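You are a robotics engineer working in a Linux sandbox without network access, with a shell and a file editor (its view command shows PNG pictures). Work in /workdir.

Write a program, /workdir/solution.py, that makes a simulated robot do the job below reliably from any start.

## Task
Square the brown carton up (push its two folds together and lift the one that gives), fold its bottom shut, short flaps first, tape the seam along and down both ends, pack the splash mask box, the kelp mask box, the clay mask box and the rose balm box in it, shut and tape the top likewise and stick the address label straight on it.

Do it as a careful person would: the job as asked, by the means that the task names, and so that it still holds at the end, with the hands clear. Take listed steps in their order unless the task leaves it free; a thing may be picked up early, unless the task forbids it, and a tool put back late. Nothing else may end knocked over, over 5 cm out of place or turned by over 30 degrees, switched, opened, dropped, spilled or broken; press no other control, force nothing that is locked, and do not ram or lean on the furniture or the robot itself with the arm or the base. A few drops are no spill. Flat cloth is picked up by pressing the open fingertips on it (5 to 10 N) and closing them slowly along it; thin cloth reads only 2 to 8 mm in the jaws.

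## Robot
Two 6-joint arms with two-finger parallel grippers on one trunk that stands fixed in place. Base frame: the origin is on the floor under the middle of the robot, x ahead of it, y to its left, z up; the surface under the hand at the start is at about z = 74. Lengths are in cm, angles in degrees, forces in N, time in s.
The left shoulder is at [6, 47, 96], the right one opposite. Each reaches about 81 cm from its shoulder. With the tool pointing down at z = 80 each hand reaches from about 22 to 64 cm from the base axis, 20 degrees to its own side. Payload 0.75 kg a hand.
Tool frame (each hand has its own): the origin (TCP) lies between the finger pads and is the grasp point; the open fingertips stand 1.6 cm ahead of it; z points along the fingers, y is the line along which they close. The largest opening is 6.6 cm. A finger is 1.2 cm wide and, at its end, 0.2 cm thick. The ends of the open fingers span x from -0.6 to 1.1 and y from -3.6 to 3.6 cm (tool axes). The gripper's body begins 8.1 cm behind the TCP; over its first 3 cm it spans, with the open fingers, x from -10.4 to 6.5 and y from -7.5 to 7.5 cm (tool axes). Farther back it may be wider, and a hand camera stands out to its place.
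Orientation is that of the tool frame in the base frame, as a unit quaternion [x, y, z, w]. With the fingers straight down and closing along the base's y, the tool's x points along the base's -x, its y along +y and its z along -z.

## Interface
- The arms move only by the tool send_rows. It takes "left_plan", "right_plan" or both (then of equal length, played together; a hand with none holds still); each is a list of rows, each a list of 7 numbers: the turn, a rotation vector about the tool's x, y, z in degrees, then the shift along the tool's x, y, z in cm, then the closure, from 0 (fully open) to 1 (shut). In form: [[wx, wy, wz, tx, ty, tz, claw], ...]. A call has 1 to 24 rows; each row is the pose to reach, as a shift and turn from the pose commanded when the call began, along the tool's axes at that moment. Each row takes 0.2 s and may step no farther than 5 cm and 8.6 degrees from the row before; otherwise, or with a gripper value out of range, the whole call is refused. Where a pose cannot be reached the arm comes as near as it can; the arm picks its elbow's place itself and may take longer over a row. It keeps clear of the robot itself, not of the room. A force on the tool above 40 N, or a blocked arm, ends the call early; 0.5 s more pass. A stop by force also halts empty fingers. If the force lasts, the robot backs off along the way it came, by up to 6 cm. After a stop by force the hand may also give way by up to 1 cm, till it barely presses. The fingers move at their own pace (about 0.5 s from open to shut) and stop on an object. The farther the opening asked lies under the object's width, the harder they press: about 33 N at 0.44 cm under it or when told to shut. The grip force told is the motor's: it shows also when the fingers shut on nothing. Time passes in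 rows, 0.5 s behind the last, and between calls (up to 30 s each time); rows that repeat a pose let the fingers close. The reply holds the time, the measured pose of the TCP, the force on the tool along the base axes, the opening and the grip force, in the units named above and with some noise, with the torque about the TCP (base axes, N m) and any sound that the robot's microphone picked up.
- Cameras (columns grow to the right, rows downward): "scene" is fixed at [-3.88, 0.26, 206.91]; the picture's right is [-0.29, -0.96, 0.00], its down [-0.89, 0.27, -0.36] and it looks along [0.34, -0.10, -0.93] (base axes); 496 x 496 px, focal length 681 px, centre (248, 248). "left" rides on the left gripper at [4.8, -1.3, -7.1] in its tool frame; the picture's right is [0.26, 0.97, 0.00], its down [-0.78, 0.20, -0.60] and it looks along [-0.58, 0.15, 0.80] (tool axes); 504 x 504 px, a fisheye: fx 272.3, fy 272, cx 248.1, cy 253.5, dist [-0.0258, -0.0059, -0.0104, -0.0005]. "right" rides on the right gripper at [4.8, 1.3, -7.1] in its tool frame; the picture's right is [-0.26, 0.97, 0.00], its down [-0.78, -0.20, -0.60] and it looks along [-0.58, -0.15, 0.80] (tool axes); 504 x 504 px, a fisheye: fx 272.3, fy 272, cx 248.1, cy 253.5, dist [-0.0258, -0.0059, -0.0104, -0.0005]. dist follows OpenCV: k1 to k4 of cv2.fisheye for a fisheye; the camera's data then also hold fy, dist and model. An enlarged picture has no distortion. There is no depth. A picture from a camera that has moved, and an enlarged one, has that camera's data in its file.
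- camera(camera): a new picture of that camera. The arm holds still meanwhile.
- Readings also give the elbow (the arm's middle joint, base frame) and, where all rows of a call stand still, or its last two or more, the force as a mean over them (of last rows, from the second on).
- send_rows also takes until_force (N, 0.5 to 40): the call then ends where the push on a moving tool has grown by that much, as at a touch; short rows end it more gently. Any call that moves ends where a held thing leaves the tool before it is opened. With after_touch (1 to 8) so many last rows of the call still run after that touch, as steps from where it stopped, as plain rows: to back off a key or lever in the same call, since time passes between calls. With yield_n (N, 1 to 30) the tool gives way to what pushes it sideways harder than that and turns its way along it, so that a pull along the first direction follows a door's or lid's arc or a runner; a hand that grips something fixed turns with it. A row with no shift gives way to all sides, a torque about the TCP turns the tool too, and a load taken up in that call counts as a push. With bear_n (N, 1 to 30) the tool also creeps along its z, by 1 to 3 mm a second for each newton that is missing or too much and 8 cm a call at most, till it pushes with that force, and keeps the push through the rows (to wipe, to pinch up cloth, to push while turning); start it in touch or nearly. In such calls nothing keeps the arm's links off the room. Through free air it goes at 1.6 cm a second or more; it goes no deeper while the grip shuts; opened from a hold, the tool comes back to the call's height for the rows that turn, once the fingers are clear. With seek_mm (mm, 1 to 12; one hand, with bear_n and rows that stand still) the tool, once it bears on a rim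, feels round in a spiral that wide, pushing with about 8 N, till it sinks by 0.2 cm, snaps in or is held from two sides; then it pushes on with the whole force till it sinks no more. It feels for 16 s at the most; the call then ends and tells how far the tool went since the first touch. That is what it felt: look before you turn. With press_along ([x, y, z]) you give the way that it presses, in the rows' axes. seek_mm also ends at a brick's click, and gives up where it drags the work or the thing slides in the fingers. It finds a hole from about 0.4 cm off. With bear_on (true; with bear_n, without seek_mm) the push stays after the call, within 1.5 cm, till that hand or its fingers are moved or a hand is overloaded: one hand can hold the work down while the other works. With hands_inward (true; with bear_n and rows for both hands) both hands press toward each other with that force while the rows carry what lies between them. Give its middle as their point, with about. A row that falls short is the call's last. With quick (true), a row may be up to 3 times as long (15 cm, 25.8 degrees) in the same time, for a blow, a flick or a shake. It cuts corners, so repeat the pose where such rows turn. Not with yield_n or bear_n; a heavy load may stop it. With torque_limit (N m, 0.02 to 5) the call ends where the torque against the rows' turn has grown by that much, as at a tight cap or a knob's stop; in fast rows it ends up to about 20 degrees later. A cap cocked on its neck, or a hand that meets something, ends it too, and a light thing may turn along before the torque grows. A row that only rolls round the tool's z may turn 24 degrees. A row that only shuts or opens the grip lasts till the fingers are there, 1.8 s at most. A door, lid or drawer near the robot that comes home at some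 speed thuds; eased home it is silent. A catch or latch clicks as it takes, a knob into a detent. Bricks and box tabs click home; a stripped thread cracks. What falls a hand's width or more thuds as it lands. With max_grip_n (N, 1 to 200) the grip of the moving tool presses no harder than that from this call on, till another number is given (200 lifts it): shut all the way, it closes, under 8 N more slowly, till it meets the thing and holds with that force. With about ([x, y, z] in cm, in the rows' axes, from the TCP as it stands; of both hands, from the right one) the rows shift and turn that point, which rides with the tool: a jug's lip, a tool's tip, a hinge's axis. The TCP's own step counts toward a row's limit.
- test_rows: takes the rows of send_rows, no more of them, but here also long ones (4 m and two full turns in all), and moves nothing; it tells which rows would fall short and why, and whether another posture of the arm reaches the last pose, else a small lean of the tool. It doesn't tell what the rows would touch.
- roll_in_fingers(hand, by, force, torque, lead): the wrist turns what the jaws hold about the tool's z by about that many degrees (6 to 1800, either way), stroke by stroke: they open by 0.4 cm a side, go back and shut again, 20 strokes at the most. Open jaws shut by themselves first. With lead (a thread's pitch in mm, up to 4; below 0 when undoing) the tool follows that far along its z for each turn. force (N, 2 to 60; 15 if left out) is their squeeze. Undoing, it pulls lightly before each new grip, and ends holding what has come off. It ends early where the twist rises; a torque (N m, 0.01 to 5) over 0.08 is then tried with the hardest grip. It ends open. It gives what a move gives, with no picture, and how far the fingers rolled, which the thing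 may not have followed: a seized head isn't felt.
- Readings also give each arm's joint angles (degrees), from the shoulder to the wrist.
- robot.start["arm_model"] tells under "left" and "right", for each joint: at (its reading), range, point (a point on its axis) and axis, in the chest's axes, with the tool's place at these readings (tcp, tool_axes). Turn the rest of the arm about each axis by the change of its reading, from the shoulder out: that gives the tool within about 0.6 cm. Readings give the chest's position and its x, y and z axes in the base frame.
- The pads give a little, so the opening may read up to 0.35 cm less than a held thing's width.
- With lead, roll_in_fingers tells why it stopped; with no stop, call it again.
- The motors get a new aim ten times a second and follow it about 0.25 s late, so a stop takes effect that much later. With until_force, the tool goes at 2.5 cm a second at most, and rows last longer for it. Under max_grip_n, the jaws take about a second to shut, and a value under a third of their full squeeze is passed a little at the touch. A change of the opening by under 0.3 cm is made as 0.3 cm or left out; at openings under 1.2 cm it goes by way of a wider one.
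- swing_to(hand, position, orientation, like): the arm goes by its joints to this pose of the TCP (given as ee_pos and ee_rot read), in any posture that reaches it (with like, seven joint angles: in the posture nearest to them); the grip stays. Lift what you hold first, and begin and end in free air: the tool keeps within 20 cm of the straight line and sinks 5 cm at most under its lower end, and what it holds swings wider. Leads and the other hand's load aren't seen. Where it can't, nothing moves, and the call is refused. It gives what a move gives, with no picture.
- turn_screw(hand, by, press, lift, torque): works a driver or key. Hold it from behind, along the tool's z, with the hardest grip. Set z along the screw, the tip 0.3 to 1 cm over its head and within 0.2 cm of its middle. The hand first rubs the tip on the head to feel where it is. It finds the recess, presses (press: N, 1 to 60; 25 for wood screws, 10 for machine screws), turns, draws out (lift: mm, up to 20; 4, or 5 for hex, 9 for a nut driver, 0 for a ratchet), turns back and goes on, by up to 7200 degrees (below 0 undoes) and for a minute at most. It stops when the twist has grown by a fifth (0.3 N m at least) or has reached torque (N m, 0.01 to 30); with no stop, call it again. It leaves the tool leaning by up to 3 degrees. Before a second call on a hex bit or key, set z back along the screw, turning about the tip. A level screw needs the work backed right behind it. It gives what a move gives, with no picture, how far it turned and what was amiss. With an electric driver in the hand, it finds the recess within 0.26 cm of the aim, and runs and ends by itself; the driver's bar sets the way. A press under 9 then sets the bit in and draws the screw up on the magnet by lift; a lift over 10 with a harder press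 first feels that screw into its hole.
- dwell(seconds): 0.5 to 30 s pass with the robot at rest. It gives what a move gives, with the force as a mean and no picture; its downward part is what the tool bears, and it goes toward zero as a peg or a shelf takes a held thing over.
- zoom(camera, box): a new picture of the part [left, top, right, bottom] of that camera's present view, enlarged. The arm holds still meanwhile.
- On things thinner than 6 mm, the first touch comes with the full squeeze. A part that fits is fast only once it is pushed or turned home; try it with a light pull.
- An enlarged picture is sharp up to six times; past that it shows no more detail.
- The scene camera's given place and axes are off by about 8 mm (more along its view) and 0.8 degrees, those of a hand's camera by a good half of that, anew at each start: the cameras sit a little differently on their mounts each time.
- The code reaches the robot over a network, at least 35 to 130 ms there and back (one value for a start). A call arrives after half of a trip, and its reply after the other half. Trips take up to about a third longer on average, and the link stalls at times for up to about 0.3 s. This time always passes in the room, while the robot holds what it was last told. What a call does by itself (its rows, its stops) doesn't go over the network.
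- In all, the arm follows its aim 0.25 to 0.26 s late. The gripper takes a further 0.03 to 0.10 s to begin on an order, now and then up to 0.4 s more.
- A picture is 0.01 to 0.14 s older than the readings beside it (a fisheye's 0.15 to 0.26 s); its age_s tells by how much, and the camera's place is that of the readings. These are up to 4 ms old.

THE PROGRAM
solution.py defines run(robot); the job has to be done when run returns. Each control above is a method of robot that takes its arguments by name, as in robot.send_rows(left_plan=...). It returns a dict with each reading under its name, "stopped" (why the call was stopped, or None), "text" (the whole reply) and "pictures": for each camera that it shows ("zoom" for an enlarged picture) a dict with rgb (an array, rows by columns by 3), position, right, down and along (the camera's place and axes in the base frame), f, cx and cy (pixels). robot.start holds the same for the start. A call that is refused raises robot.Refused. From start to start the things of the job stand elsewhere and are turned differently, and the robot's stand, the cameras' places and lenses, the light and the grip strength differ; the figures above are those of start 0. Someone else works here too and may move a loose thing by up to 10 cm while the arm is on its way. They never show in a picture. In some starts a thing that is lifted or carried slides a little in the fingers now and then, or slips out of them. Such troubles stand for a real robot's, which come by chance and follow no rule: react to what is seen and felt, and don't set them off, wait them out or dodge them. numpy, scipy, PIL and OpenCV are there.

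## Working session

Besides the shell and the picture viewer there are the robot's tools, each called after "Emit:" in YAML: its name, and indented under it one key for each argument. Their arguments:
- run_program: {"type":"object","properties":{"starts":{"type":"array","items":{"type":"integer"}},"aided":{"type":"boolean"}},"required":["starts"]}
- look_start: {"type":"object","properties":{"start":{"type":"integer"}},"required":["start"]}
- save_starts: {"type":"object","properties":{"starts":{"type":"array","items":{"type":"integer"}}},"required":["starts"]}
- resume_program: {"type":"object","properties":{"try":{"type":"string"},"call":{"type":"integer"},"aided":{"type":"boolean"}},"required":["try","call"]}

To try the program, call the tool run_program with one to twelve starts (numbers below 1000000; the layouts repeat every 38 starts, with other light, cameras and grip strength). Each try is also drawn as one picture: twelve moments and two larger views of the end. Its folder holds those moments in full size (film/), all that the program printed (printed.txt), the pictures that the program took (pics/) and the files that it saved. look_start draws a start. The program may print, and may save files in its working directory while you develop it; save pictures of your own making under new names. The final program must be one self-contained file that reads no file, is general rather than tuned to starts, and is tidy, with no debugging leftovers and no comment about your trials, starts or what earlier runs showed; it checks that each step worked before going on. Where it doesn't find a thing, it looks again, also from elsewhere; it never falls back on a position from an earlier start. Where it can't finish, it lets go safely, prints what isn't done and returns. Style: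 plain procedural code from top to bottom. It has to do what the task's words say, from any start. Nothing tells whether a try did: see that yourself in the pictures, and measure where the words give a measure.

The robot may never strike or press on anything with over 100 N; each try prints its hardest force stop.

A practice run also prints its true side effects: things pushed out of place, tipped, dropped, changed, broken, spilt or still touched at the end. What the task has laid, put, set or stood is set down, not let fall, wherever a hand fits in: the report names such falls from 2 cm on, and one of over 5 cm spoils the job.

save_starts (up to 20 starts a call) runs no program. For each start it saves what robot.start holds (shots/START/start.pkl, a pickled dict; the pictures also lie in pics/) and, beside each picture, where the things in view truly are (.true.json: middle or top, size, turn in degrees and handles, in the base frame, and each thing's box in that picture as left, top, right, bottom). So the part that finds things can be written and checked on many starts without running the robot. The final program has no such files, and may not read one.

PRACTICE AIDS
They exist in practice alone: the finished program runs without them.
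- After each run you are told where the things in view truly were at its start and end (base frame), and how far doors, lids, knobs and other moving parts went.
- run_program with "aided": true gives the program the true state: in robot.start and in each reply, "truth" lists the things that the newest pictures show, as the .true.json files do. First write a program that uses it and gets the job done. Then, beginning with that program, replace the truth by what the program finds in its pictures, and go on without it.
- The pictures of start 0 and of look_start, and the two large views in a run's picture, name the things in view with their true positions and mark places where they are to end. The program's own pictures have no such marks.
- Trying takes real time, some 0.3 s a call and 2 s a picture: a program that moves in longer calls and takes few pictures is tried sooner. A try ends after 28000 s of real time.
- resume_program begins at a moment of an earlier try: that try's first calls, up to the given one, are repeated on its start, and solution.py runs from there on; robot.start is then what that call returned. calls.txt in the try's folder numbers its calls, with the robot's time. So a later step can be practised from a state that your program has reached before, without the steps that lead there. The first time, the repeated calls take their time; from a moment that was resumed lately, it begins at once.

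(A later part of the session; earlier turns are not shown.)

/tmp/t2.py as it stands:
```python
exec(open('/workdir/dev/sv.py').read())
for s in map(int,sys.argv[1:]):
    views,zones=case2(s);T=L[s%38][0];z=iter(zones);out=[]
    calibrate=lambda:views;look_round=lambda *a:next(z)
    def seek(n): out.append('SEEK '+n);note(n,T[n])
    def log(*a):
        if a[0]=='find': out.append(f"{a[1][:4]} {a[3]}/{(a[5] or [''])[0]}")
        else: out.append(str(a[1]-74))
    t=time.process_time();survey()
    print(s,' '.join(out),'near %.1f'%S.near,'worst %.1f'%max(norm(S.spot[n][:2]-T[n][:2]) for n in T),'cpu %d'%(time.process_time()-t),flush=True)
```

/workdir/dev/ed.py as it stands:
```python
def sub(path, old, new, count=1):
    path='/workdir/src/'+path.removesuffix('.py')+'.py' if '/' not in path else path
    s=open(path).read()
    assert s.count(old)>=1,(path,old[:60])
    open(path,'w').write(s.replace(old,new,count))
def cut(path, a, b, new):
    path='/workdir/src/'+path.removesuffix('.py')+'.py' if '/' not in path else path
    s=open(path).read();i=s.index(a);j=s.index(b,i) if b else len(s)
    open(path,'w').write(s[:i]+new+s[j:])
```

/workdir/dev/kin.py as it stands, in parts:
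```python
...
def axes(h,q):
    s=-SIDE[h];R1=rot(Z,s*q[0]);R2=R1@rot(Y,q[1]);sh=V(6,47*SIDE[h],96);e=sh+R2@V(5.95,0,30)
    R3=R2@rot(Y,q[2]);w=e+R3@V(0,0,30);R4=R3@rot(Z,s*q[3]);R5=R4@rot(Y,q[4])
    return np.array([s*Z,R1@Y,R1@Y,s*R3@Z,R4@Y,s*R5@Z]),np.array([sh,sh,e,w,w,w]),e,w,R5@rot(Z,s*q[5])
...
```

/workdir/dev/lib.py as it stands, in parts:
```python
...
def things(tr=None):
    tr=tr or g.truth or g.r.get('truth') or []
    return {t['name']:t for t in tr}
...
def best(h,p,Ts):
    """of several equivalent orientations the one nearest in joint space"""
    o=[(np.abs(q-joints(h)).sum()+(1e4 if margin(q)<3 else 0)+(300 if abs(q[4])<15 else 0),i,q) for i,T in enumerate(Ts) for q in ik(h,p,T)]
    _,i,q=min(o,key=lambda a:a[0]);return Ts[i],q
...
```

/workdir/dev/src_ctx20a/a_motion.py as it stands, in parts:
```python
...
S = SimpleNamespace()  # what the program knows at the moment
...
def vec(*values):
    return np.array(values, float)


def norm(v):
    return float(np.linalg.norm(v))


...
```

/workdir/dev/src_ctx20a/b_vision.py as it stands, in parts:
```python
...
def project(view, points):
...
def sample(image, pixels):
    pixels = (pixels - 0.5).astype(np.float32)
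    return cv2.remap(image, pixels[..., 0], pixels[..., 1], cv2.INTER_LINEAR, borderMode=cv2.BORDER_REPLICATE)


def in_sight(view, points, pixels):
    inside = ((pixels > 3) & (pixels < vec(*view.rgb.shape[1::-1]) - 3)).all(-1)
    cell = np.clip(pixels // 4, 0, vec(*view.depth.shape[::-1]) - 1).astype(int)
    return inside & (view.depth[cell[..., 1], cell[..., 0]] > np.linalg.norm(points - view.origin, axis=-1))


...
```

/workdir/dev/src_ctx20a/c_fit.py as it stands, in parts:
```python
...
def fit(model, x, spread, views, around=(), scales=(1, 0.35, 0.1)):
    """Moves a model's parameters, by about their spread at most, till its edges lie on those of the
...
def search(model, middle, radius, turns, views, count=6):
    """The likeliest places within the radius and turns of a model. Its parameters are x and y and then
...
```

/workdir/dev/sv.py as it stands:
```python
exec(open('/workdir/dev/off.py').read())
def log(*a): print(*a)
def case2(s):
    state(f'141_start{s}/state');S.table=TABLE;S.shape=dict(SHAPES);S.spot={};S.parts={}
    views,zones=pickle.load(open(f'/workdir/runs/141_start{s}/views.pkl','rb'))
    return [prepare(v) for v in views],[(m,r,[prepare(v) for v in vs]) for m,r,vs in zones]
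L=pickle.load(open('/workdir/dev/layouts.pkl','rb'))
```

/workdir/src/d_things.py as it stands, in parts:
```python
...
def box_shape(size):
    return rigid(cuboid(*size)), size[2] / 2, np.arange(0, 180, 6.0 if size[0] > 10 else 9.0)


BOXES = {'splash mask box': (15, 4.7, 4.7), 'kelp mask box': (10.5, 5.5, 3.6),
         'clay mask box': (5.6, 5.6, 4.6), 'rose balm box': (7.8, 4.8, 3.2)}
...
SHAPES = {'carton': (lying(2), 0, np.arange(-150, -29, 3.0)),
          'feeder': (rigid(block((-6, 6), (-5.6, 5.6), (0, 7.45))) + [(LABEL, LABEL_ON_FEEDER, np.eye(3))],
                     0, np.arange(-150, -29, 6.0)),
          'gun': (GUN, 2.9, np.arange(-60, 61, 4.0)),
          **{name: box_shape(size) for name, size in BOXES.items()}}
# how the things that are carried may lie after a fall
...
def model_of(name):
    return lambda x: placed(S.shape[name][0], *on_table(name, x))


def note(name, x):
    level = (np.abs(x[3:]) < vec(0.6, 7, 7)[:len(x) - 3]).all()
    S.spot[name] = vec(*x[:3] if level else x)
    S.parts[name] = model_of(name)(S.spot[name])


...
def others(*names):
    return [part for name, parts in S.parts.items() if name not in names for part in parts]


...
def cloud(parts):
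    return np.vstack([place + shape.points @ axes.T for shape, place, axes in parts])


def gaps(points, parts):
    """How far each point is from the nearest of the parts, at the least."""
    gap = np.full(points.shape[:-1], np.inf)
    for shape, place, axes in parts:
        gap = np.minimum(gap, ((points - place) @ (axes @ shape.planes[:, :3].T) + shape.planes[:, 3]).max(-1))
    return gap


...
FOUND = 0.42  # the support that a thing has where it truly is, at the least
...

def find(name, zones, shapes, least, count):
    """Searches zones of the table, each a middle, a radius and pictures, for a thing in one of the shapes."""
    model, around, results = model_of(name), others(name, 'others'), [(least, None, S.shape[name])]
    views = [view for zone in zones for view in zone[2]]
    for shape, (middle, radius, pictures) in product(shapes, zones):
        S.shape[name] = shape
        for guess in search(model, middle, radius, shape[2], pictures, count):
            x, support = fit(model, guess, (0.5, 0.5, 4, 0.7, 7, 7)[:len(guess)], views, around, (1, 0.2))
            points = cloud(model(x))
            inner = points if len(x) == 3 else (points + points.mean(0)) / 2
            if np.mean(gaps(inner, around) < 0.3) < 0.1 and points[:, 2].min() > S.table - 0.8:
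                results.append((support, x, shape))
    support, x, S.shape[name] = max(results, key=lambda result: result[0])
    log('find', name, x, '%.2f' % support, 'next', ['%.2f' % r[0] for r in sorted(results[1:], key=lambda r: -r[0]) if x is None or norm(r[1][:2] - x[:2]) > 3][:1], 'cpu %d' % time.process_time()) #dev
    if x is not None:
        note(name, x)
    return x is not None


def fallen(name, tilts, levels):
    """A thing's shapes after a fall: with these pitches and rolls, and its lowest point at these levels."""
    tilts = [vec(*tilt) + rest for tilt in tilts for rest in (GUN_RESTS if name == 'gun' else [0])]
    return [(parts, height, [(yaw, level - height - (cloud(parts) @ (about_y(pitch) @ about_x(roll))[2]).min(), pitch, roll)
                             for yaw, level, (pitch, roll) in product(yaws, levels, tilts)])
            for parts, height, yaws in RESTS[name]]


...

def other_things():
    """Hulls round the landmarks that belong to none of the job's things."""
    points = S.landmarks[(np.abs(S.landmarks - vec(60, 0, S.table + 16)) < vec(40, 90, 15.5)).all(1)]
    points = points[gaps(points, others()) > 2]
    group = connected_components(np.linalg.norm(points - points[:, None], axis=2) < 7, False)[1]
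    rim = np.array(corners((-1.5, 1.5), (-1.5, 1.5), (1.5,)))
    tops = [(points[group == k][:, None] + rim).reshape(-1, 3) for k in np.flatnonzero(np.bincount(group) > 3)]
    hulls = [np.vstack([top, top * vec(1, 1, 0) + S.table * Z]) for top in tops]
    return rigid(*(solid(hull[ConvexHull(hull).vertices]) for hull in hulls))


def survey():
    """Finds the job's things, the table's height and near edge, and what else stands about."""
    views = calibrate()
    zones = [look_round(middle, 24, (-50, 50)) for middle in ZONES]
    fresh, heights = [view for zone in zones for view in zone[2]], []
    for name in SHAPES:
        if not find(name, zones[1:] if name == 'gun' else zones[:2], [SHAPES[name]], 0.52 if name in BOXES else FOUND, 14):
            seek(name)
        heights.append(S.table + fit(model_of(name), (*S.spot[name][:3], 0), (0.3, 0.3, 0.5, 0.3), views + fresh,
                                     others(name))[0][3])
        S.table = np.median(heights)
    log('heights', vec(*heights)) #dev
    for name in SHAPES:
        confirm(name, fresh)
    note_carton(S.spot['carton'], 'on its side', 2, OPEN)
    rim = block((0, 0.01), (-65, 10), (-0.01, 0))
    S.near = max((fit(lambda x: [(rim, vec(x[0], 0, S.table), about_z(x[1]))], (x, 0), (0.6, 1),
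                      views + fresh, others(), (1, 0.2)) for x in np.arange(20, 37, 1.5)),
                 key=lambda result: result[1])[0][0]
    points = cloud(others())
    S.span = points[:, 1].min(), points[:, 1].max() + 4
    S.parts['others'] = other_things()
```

```bash
cd /workdir; cat > /tmp/e.py <<'E'
exec(open('/workdir/dev/ed.py').read())
sub('d_things',"**{name: box_shape(size) for name, size in BOXES.items()}}","**{name: box_shape(BOXES[name]) for name in sorted(BOXES)}}")
sub('d_things',"0.52 if name in BOXES","0.5 if name in BOXES")
E
python3 /tmp/e.py; grep -n "SHAPES" src/*.py | cut -c1-140
sed -i "s|out.append(f\"{a\[1\]\[:4\]} {a\[3\]}/{(a\[5\] or \[''\])\[0\]}\")|out.append(f\"{a[1][:4]} {a[3]}/{(a[5] or [''])[0]}\")|; s|else: out.append(str(a\[1\]-74))|else: pass|; s|for n in T),'cpu|for n in T if n!='gun'),'cpu|" /tmp/t2.py
export OMP_NUM_THREADS=1 OPENBLAS_NUM_THREADS=1; (python3 /tmp/t2.py 153 191 229 192  > /tmp/o1 2>&1 & python3 /tmp/t2.py 195 198 193 200 > /tmp/o2 2>&1; wait); cat /tmp/o1 /tmp/o2
```

```text
src/a_motion.py:239:    S.table, S.shape, S.spot, S.parts, S.stuck, S.taped, S.barred = TABLE, dict(SHAPES), {}, {}, [], set(), set()
src/d_things.py:59:SHAPES = {'carton': (lying(2), 0, np.arange(-150, -29, 3.0)),
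src/d_things.py:297:    for name in SHAPES:
src/d_things.py:298:        if not find(name, zones[1:] if name == 'gun' else zones[:2], [SHAPES[name]], 0.5 if name in BOXES else FOUND, 14
src/d_things.py:304:    for name in SHAPES:
153 cart 0.50/0.39 feed 0.59/0.43 gun 0.71/0.26 clay 0.59/0.50 kelp 0.67/0.47 rose 0.77/0.48 spla 0.58/0.51 near 27.3 worst 0.9 cpu 78
191 cart 0.48/0.37 feed 0.61/0.35 gun 0.70/0.22 clay 0.59/0.50 kelp 0.70/0.46 rose 0.70/0.42 spla 0.59/0.40 near 27.2 worst 0.7 cpu 77
229 cart 0.49/0.35 feed 0.57/0.33 gun 0.71/0.24 clay 0.55/0.48 kelp 0.70/0.38 rose 0.67/0.41 spla 0.51/0.43 near 27.2 worst 0.7 cpu 76
192 cart 0.50/0.36 feed 0.66/0.45 gun 0.67/0.28 clay 0.69/0.44 kelp 0.75/0.46 rose 0.61/0.47 spla 0.65/0.52 near 21.8 worst 1.0 cpu 77
195 cart 0.55/0.38 feed 0.62/0.43 gun 0.72/0.36 clay 0.69/0.55 kelp 0.75/0.50 rose 0.63/0.46 spla 0.69/0.34 near 22.4 worst 0.7 cpu 80
198 cart 0.52/0.37 feed 0.58/0.44 gun 0.76/0.33 clay 0.57/0.49 kelp 0.67/0.43 rose 0.60/0.48 spla 0.66/0.36 near 27.3 worst 0.2 cpu 78
193 cart 0.60/0.38 feed 0.65/0.44 gun 0.70/0.24 clay 0.67/0.40 kelp 0.65/0.47 rose 0.54/0.47 spla 0.64/0.43 near 21.9 worst 0.5 cpu 76
200 cart 0.54/0.38 feed 0.63/0.46 gun 0.68/0.33 clay 0.69/0.46 kelp 0.71/0.49 rose 0.73/0.50 spla 0.69/0.42 near 27.7 worst 0.6 cpu 77
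```

```bash
cd /workdir; cat > /tmp/t4.py <<'E'
exec(open('/workdir/dev/sv.py').read())
def tint(parts,views,around):
    (shape,place,axes),=parts
    half=np.ptp(shape.corners,axis=0)/2
    pts=place+(np.array([(a,b,1) for a in np.linspace(-.8,.8,7) for b in np.linspace(-.8,.8,7)])*half)@axes.T
    out=[]
    for v in views:
        px=project(v,pts);ok=in_sight(v,pts,px)
        if ok.sum()>20:
            t=sample(v.tone,px[None,ok])[0];out.append(np.median(t[:,::2]-t[:,1:2],axis=0))
    return np.array(out)
for s in map(int,sys.argv[1:]):
    views,zones=case2(s);T=L[s%38][0];fresh=[v for z in zones[:2] for v in z[2]];o=[]
    for n in BOXES:
        x=max((fit(model_of(n),(*(T[n][:2]+d),T[n][2],0),(.6,.6,3,.4),fresh) for d in np.array([(0,0),(1,0),(-1,0),(0,1),(0,-1)])),key=lambda r:r[1])[0]
        t=tint(model_of(n)(x),fresh,[]);o.append(f"{n[:4]} {np.median(t,0)}±{t.std(0).max():.2f}")
    print(s,*o)
E
export OMP_NUM_THREADS=1 OPENBLAS_NUM_THREADS=1; (python3 /tmp/t4.py 153 191 229 192 193 194 > /tmp/o1 2>&1 & python3 /tmp/t4.py 195 196 197 198 199 200 > /tmp/o2 2>&1; wait); cat /tmp/o1 /tmp/o2; sed -n 1,46p src/b_vision.py
```

```text
153 spla [-0.05  0.  ]±0.03 kelp [-0.53 -0.25]±0.05 clay [ 0.   -0.08]±0.05 rose [ 0.25 -0.03]±0.07
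191 spla [-0.05  0.01]±0.02 kelp [-0.59 -0.26]±0.06 clay [ 0.01 -0.1 ]±0.05 rose [ 0.21 -0.03]±0.05
229 spla [-0.03  0.  ]±0.03 kelp [-0.59 -0.27]±0.10 clay [ 0. -0.]±0.07 rose [ 0.01 -0.01]±0.11
192 spla [-0.05 -0.  ]±0.04 kelp [-0.55 -0.29]±0.05 clay [ 0.03 -0.1 ]±0.05 rose [ 0.15 -0.04]±0.10
193 spla [-0.05 -0.01]±0.03 kelp [-0.59 -0.29]±0.05 clay [ 0.  -0.1]±0.07 rose [ 0.09 -0.04]±0.08
194 spla [-0.11  0.03]±0.07 kelp [-0.52 -0.22]±0.08 clay [ 0.03 -0.09]±0.01 rose [0.21 0.02]±0.03
195 spla [-0.1   0.02]±0.01 kelp [-0.54 -0.23]±0.05 clay [ 0.06 -0.1 ]±0.04 rose [ 0.24 -0.  ]±0.05
196 spla [-0.08  0.01]±0.03 kelp [-0.58 -0.27]±0.01 clay [-0.   -0.07]±0.05 rose [ 0.06 -0.01]±0.07
197 spla [-0.1  0. ]±0.01 kelp [-0.43 -0.25]±0.03 clay [ 0.05 -0.13]±0.03 rose [ 0.2  -0.02]±0.10
198 spla [-0.03 -0.02]±0.02 kelp [-0.56 -0.31]±0.05 clay [-0. -0.]±0.06 rose [ 0.01 -0.  ]±0.08
199 spla [-0.11  0.02]±0.01 kelp [-0.49 -0.26]±0.03 clay [ 0.05 -0.11]±0.01 rose [ 0.26 -0.01]±0.06
200 spla [-0.12  0.03]±0.02 kelp [-0.56 -0.23]±0.05 clay [ 0.06 -0.11]±0.01 rose [0.25 0.  ]±0.02

# ---------------------------------------------------------------- solids

def solid(points):
    """The convex hull of some points: its corners, its faces' planes and short pieces of its edges,
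    each with its middle, half its length and the normals of its two faces."""
    points = np.array(points, float)
    hull, pieces = ConvexHull(points), []
    for i, others in enumerate(hull.neighbors):
        for j in others:
            faces = hull.equations[[i, j], :3]
            if i < j and faces[0] @ faces[1] < 0.9999:
                a, b = points[np.intersect1d(hull.simplices[i], hull.simplices[j])]
                n = round(norm(b - a) / 2.4 + 0.1)
                pieces += [(a + (b - a) * (k + 0.5) / n, (b - a) / 2 / n, *faces) for k in range(n)]
    pieces, middle = np.array(pieces).reshape(-1, 4, 3), points.mean(0)
    return SimpleNamespace(corners=points, planes=np.unique(hull.equations.round(5), axis=0), pieces=pieces,
                           points=np.vstack([points, pieces[:, 0]]), middle=middle,
                           radius=np.linalg.norm(points - middle, axis=1).max())


def corners(xs, ys, zs):
    return [(x, y, z) for x in xs for y in ys for z in zs]


def block(xs, ys, zs):
    return solid(corners(xs, ys, zs))


def drum(x, y, radius, zs, sides=20):
    return solid([(x + radius * cos(a), y + radius * sin(a), z)
                  for a in np.arange(sides) * 360 / sides for z in zs])


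def first_hit(parts, origin, rays):
    """How far each ray goes till it meets one of the parts, each a solid with its place and axes."""
    hit = np.full(len(rays), np.inf)
    for shape, place, axes in parts:
        height = shape.planes[:, :3] @ (axes.T @ (origin - place)) + shape.planes[:, 3]
        slope = rays @ (axes @ shape.planes[:, :3].T) + 1e-12
        t = -height / slope
        enter, leave = np.where(slope < 0, t, -np.inf).max(1), np.where(slope > 0, t, np.inf).min(1)
        hit = np.where((enter < leave) & (enter > 0), np.minimum(hit, enter), hit)
    return hit
```

```bash
cd /workdir; cat > /tmp/t5.py <<'E'
exec(open('/workdir/dev/sv.py').read())
for s in map(int,sys.argv[1:]):
    views,zones=case2(s);T=L[s%38][0];z=iter(zones);out=[]
    calibrate=lambda:views;look_round=lambda *a:next(z)
    def seek(n): out.append('SEEK '+n);note(n,T[n])
    def log(*a): pass
    survey();pickle.dump((S.table,S.spot,S.near),open(f'/tmp/sv{s}.pkl','wb'))
    keep=dict(S.spot)
    for n in BOXES:
        S.parts['true']=S.parts[n]
        if find(n,zones[:2],[SHAPES[n]],.38,14):
            sup=fit(model_of(n),S.spot[n],(.01,.01,.01),[v for z in zones[:2] for v in z[2]],others(n,'others'))[1]
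            out.append(f"{n[:4]} {S.spot[n].round()} {sup:.2f} in{np.mean(gaps(cloud(S.parts[n]),S.parts['others'])<0):.1f}")
        note(n,keep[n]);del S.parts['true']
    print(s,*out,flush=True)
E
export OMP_NUM_THREADS=1 OPENBLAS_NUM_THREADS=1; (python3 /tmp/t5.py 153 192 193 > /tmp/o1 2>&1 & python3 /tmp/t5.py 195 198 200 > /tmp/o2 2>&1; wait); cat /tmp/o1 /tmp/o2
```

```text
153 spla [ 70. -25.  89.] 0.50 in0.6 kelp [ 70. -20. 174.] 0.44 in0.6 clay [ 70. -20.  -2.] 0.45 in0.6 rose [ 71. -20.  -1.] 0.42 in0.6
192 spla [ 72. -22.  92.] 0.50 in0.6 kelp [ 71. -17. 175.] 0.39 in0.5 clay [ 71. -23.  87.] 0.43 in0.6 rose [ 71. -18.  -2.] 0.45 in0.6
193 spla [ 65. -12.  93.] 0.41 in1.0 kelp [ 65. -10.  93.] 0.42 in1.0 rose [ 66. -15. 161.] 0.38 in1.0
195
198
200 kelp [51. 37. -1.] 0.41 in0.2 rose [56. 37. -1.] 0.48 in0.2
```

```bash
cd /workdir; cat > /tmp/e.py <<'E'
exec(open('/workdir/dev/ed.py').read())
sub('d_things',"**{name: box_shape(BOXES[name]) for name in sorted(BOXES)}}","**{name: box_shape(size) for name, size in BOXES.items()}}")
cut('d_things','def find(name','def fallen','''def best_match(name, zones, shapes, count):
    """Searches zones of the table, each a middle, a radius and pictures, for a thing in one of the shapes.
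    Returns the support, the spot and the shape that fit best."""
    model, around, results = model_of(name), others(name, 'others'), [(0, None, S.shape[name])]
    views = [view for zone in zones for view in zone[2]]
    for shape, (middle, radius, pictures) in product(shapes, zones):
        S.shape[name] = shape
        for guess in search(model, middle, radius, shape[2], pictures, count):
            x, support = fit(model, guess, (0.5, 0.5, 4, 0.7, 7, 7)[:len(guess)], views, around, (1, 0.2))
            points = cloud(model(x))
            inner = points if len(x) == 3 else (points + points.mean(0)) / 2
            if (np.mean(gaps(inner, around) < 0.3) < 0.1 and np.mean(gaps(points, S.parts['others']) < 0) < 0.4
                    and points[:, 2].min() > S.table - 0.8):
                results.append((support, x, shape))
    S.shape[name] = results[0][2]
    support, x, _ = max(results, key=lambda result: result[0]) #dev
    log('find', name, x, '%.2f' % support, 'next', ['%.2f' % r[0] for r in sorted(results[1:], key=lambda r: -r[0]) if norm(r[1][:2] - x[:2]) > 3][:1], 'cpu %d' % time.process_time()) #dev
    return max(results, key=lambda result: result[0])


def find(name, zones, shapes, least, count):
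    """Notes where a thing fits best. False if its support there is under the least."""
    support, x, shape = best_match(name, zones, shapes, count)
    if support > least:
        S.shape[name] = shape
        note(name, x)
    return support > least


''')
cut('d_things','def other_things','    group =','''def other_things(height):
    """Hulls round the landmarks over that height that belong to none of the job's things."""
    points = S.landmarks[(np.abs(S.landmarks - vec(60, 0, S.table + height + 16)) < vec(40, 90, 16)).all(1)]
    points = points[gaps(points, others('others')) > 2]
''')
cut('d_things','    fresh, heights =','    log(\'heights','''    fresh, heights = [view for zone in zones for view in zone[2]], []
    S.parts['others'] = other_things(9)
    doubt = {name: 1 - best_match(name, zones[:2], [SHAPES[name]], 14)[0] for name in BOXES}
    for name in sorted(SHAPES, key=lambda name: doubt.get(name, 0)):
        if not find(name, zones[1:] if name == 'gun' else zones[:2], [SHAPES[name]], 0.48 if name in BOXES else FOUND, 14):
            seek(name)
        heights.append(S.table + fit(model_of(name), (*S.spot[name][:3], 0), (0.3, 0.3, 0.5, 0.3), views + fresh,
                                     others(name, 'others'))[0][3])
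        S.table = np.median(heights)
''')
sub('d_things',"views + fresh, others(), (1, 0.2))","views + fresh, others('others'), (1, 0.2))")
sub('d_things',"""    points = cloud(others())
    S.span""","""    points = cloud(others('others'))
    S.span""")
sub('d_things',"S.parts['others'] = other_things()","S.parts['others'] = other_things(0.5)")
E
python3 /tmp/e.py; grep -n "'others'" src/*.py dev/mock.py | cut -c1-150
export OMP_NUM_THREADS=1 OPENBLAS_NUM_THREADS=1; (python3 /tmp/t2.py 153 191 229 192 194 199 > /tmp/o1 2>&1 & python3 /tmp/t2.py 195 198 193 200 196 197 > /tmp/o2 2>&1; wait); cat /tmp/o1 /tmp/o2 | cut -d' ' -f1,10-
```

```text
src/d_things.py:215:    model, around, results = model_of(name), others(name, 'others'), [(0, None, S.shape[name])]
src/d_things.py:223:            if (np.mean(gaps(inner, around) < 0.3) < 0.1 and np.mean(gaps(points, S.parts['others']) < 0) < 0.4
src/d_things.py:270:                     others(name, 'others'))
src/d_things.py:294:    points = points[gaps(points, others('others')) > 2]
src/d_things.py:307:    S.parts['others'] = other_things(9)
src/d_things.py:313:                                     others(name, 'others'))[0][3])
src/d_things.py:321:                      views + fresh, others('others'), (1, 0.2)) for x in np.arange(20, 37, 1.5)),
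src/d_things.py:323:    points = cloud(others('others'))
src/d_things.py:325:    S.parts['others'] = other_things(0.5)
src/f_carton.py:25:    x, around = np.array(x), others('carton', 'others')
Still running in the background as job /tmp/bash_jobs.1000/ab63cefa354f (pid 24538).
```

```bash
cd /workdir; sed -n '/^def free_hands/,/^def attempt/p' src/l_plan.py; cat dev/mocks.sh
```

```text
def free_hands():
    """Lifts both hands clear and puts down what they still hold."""
    dwell(1)
    for hand, name in list(S.carrying.items()):
        if width(hand) < 1:
            S.spot[name] = attach(pose_of(hand), invert(S.hold[hand]))[0] * vec(1, 1, 0)
            let_go(hand, 0.75)
    for hand in HANDS:
        if hand not in S.carrying and width(hand) < 1:
            grip(hand, 0.75)
        move({hand: shifted(pose_of(hand), 8 * Z)}, step=2, pushes={hand: 0 * Z})
        settle(hand)
    for hand, name in list(S.carrying.items()):
        park(OTHER[hand])
        if name == 'gun':
            return_gun()
        else:
            set_down(name, hand, S.spot[name])
    park(*HANDS)


def recover():
    """After a mishap: frees the hands, looks at the carton, seeks what has fallen and takes a box
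    that has fallen onto something down."""
    free_hands()
    if not hasattr(S, 'packings'):
        return
    see_carton(flaps=() if S.stance in ('on its side', *S.taped) else range(4))
    for name in RESTS:
        if name not in S.parts:
            seek(name)
    for name in [name for name in BOXES if name not in S.packed]:
        S.packings[name] = packings(standing(S.packing, 'upright'), S.open_carton, name, 2)
        for _ in range(3):
            if perched(name) and not shift_box(name, S.later + S.parts['carton'], packable):
                shift_box(name, S.parts['carton'])
        if perched(name):
            raise Failed(f'the {name} has fallen where the fingers cannot take it')


STEPS = [('find the things', survey), ('plan the room', plan), ('square the carton up', square_carton),
         ('fold its bottom shut', shut_bottom), ('tape the bottom', tape_seam), ('turn the carton over', turn_over),
         ('pack the boxes', pack_boxes), ('fold the top shut', lambda: fold_flaps(S.packing)),
         ('tape the top', tape_seam), ('stick the label on', stick_label)]


def attempt(step):
#!/bin/bash
# usage: mocks.sh [flags] layouts...
cd /workdir; F=(); A=(); B=(); k=0
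for a in "$@"; do if [[ $a == -* ]]; then F+=($a); fi; done
L=$(for a in "$@"; do [[ $a == -* ]] || echo $a; done); [ -z "$L" ] && L=$(seq 0 37)
echo $L | tr ' ' '\n' | OMP_NUM_THREADS=1 xargs -P2 -n3 timeout 200 python3 dev/mock.py ${F[@]} 2>&1 | sort -n | sed 's/ shifts / s/; s/ drags / d/; s/ cdrag / c/; s/ slides / l/; s/mock\.//'
```

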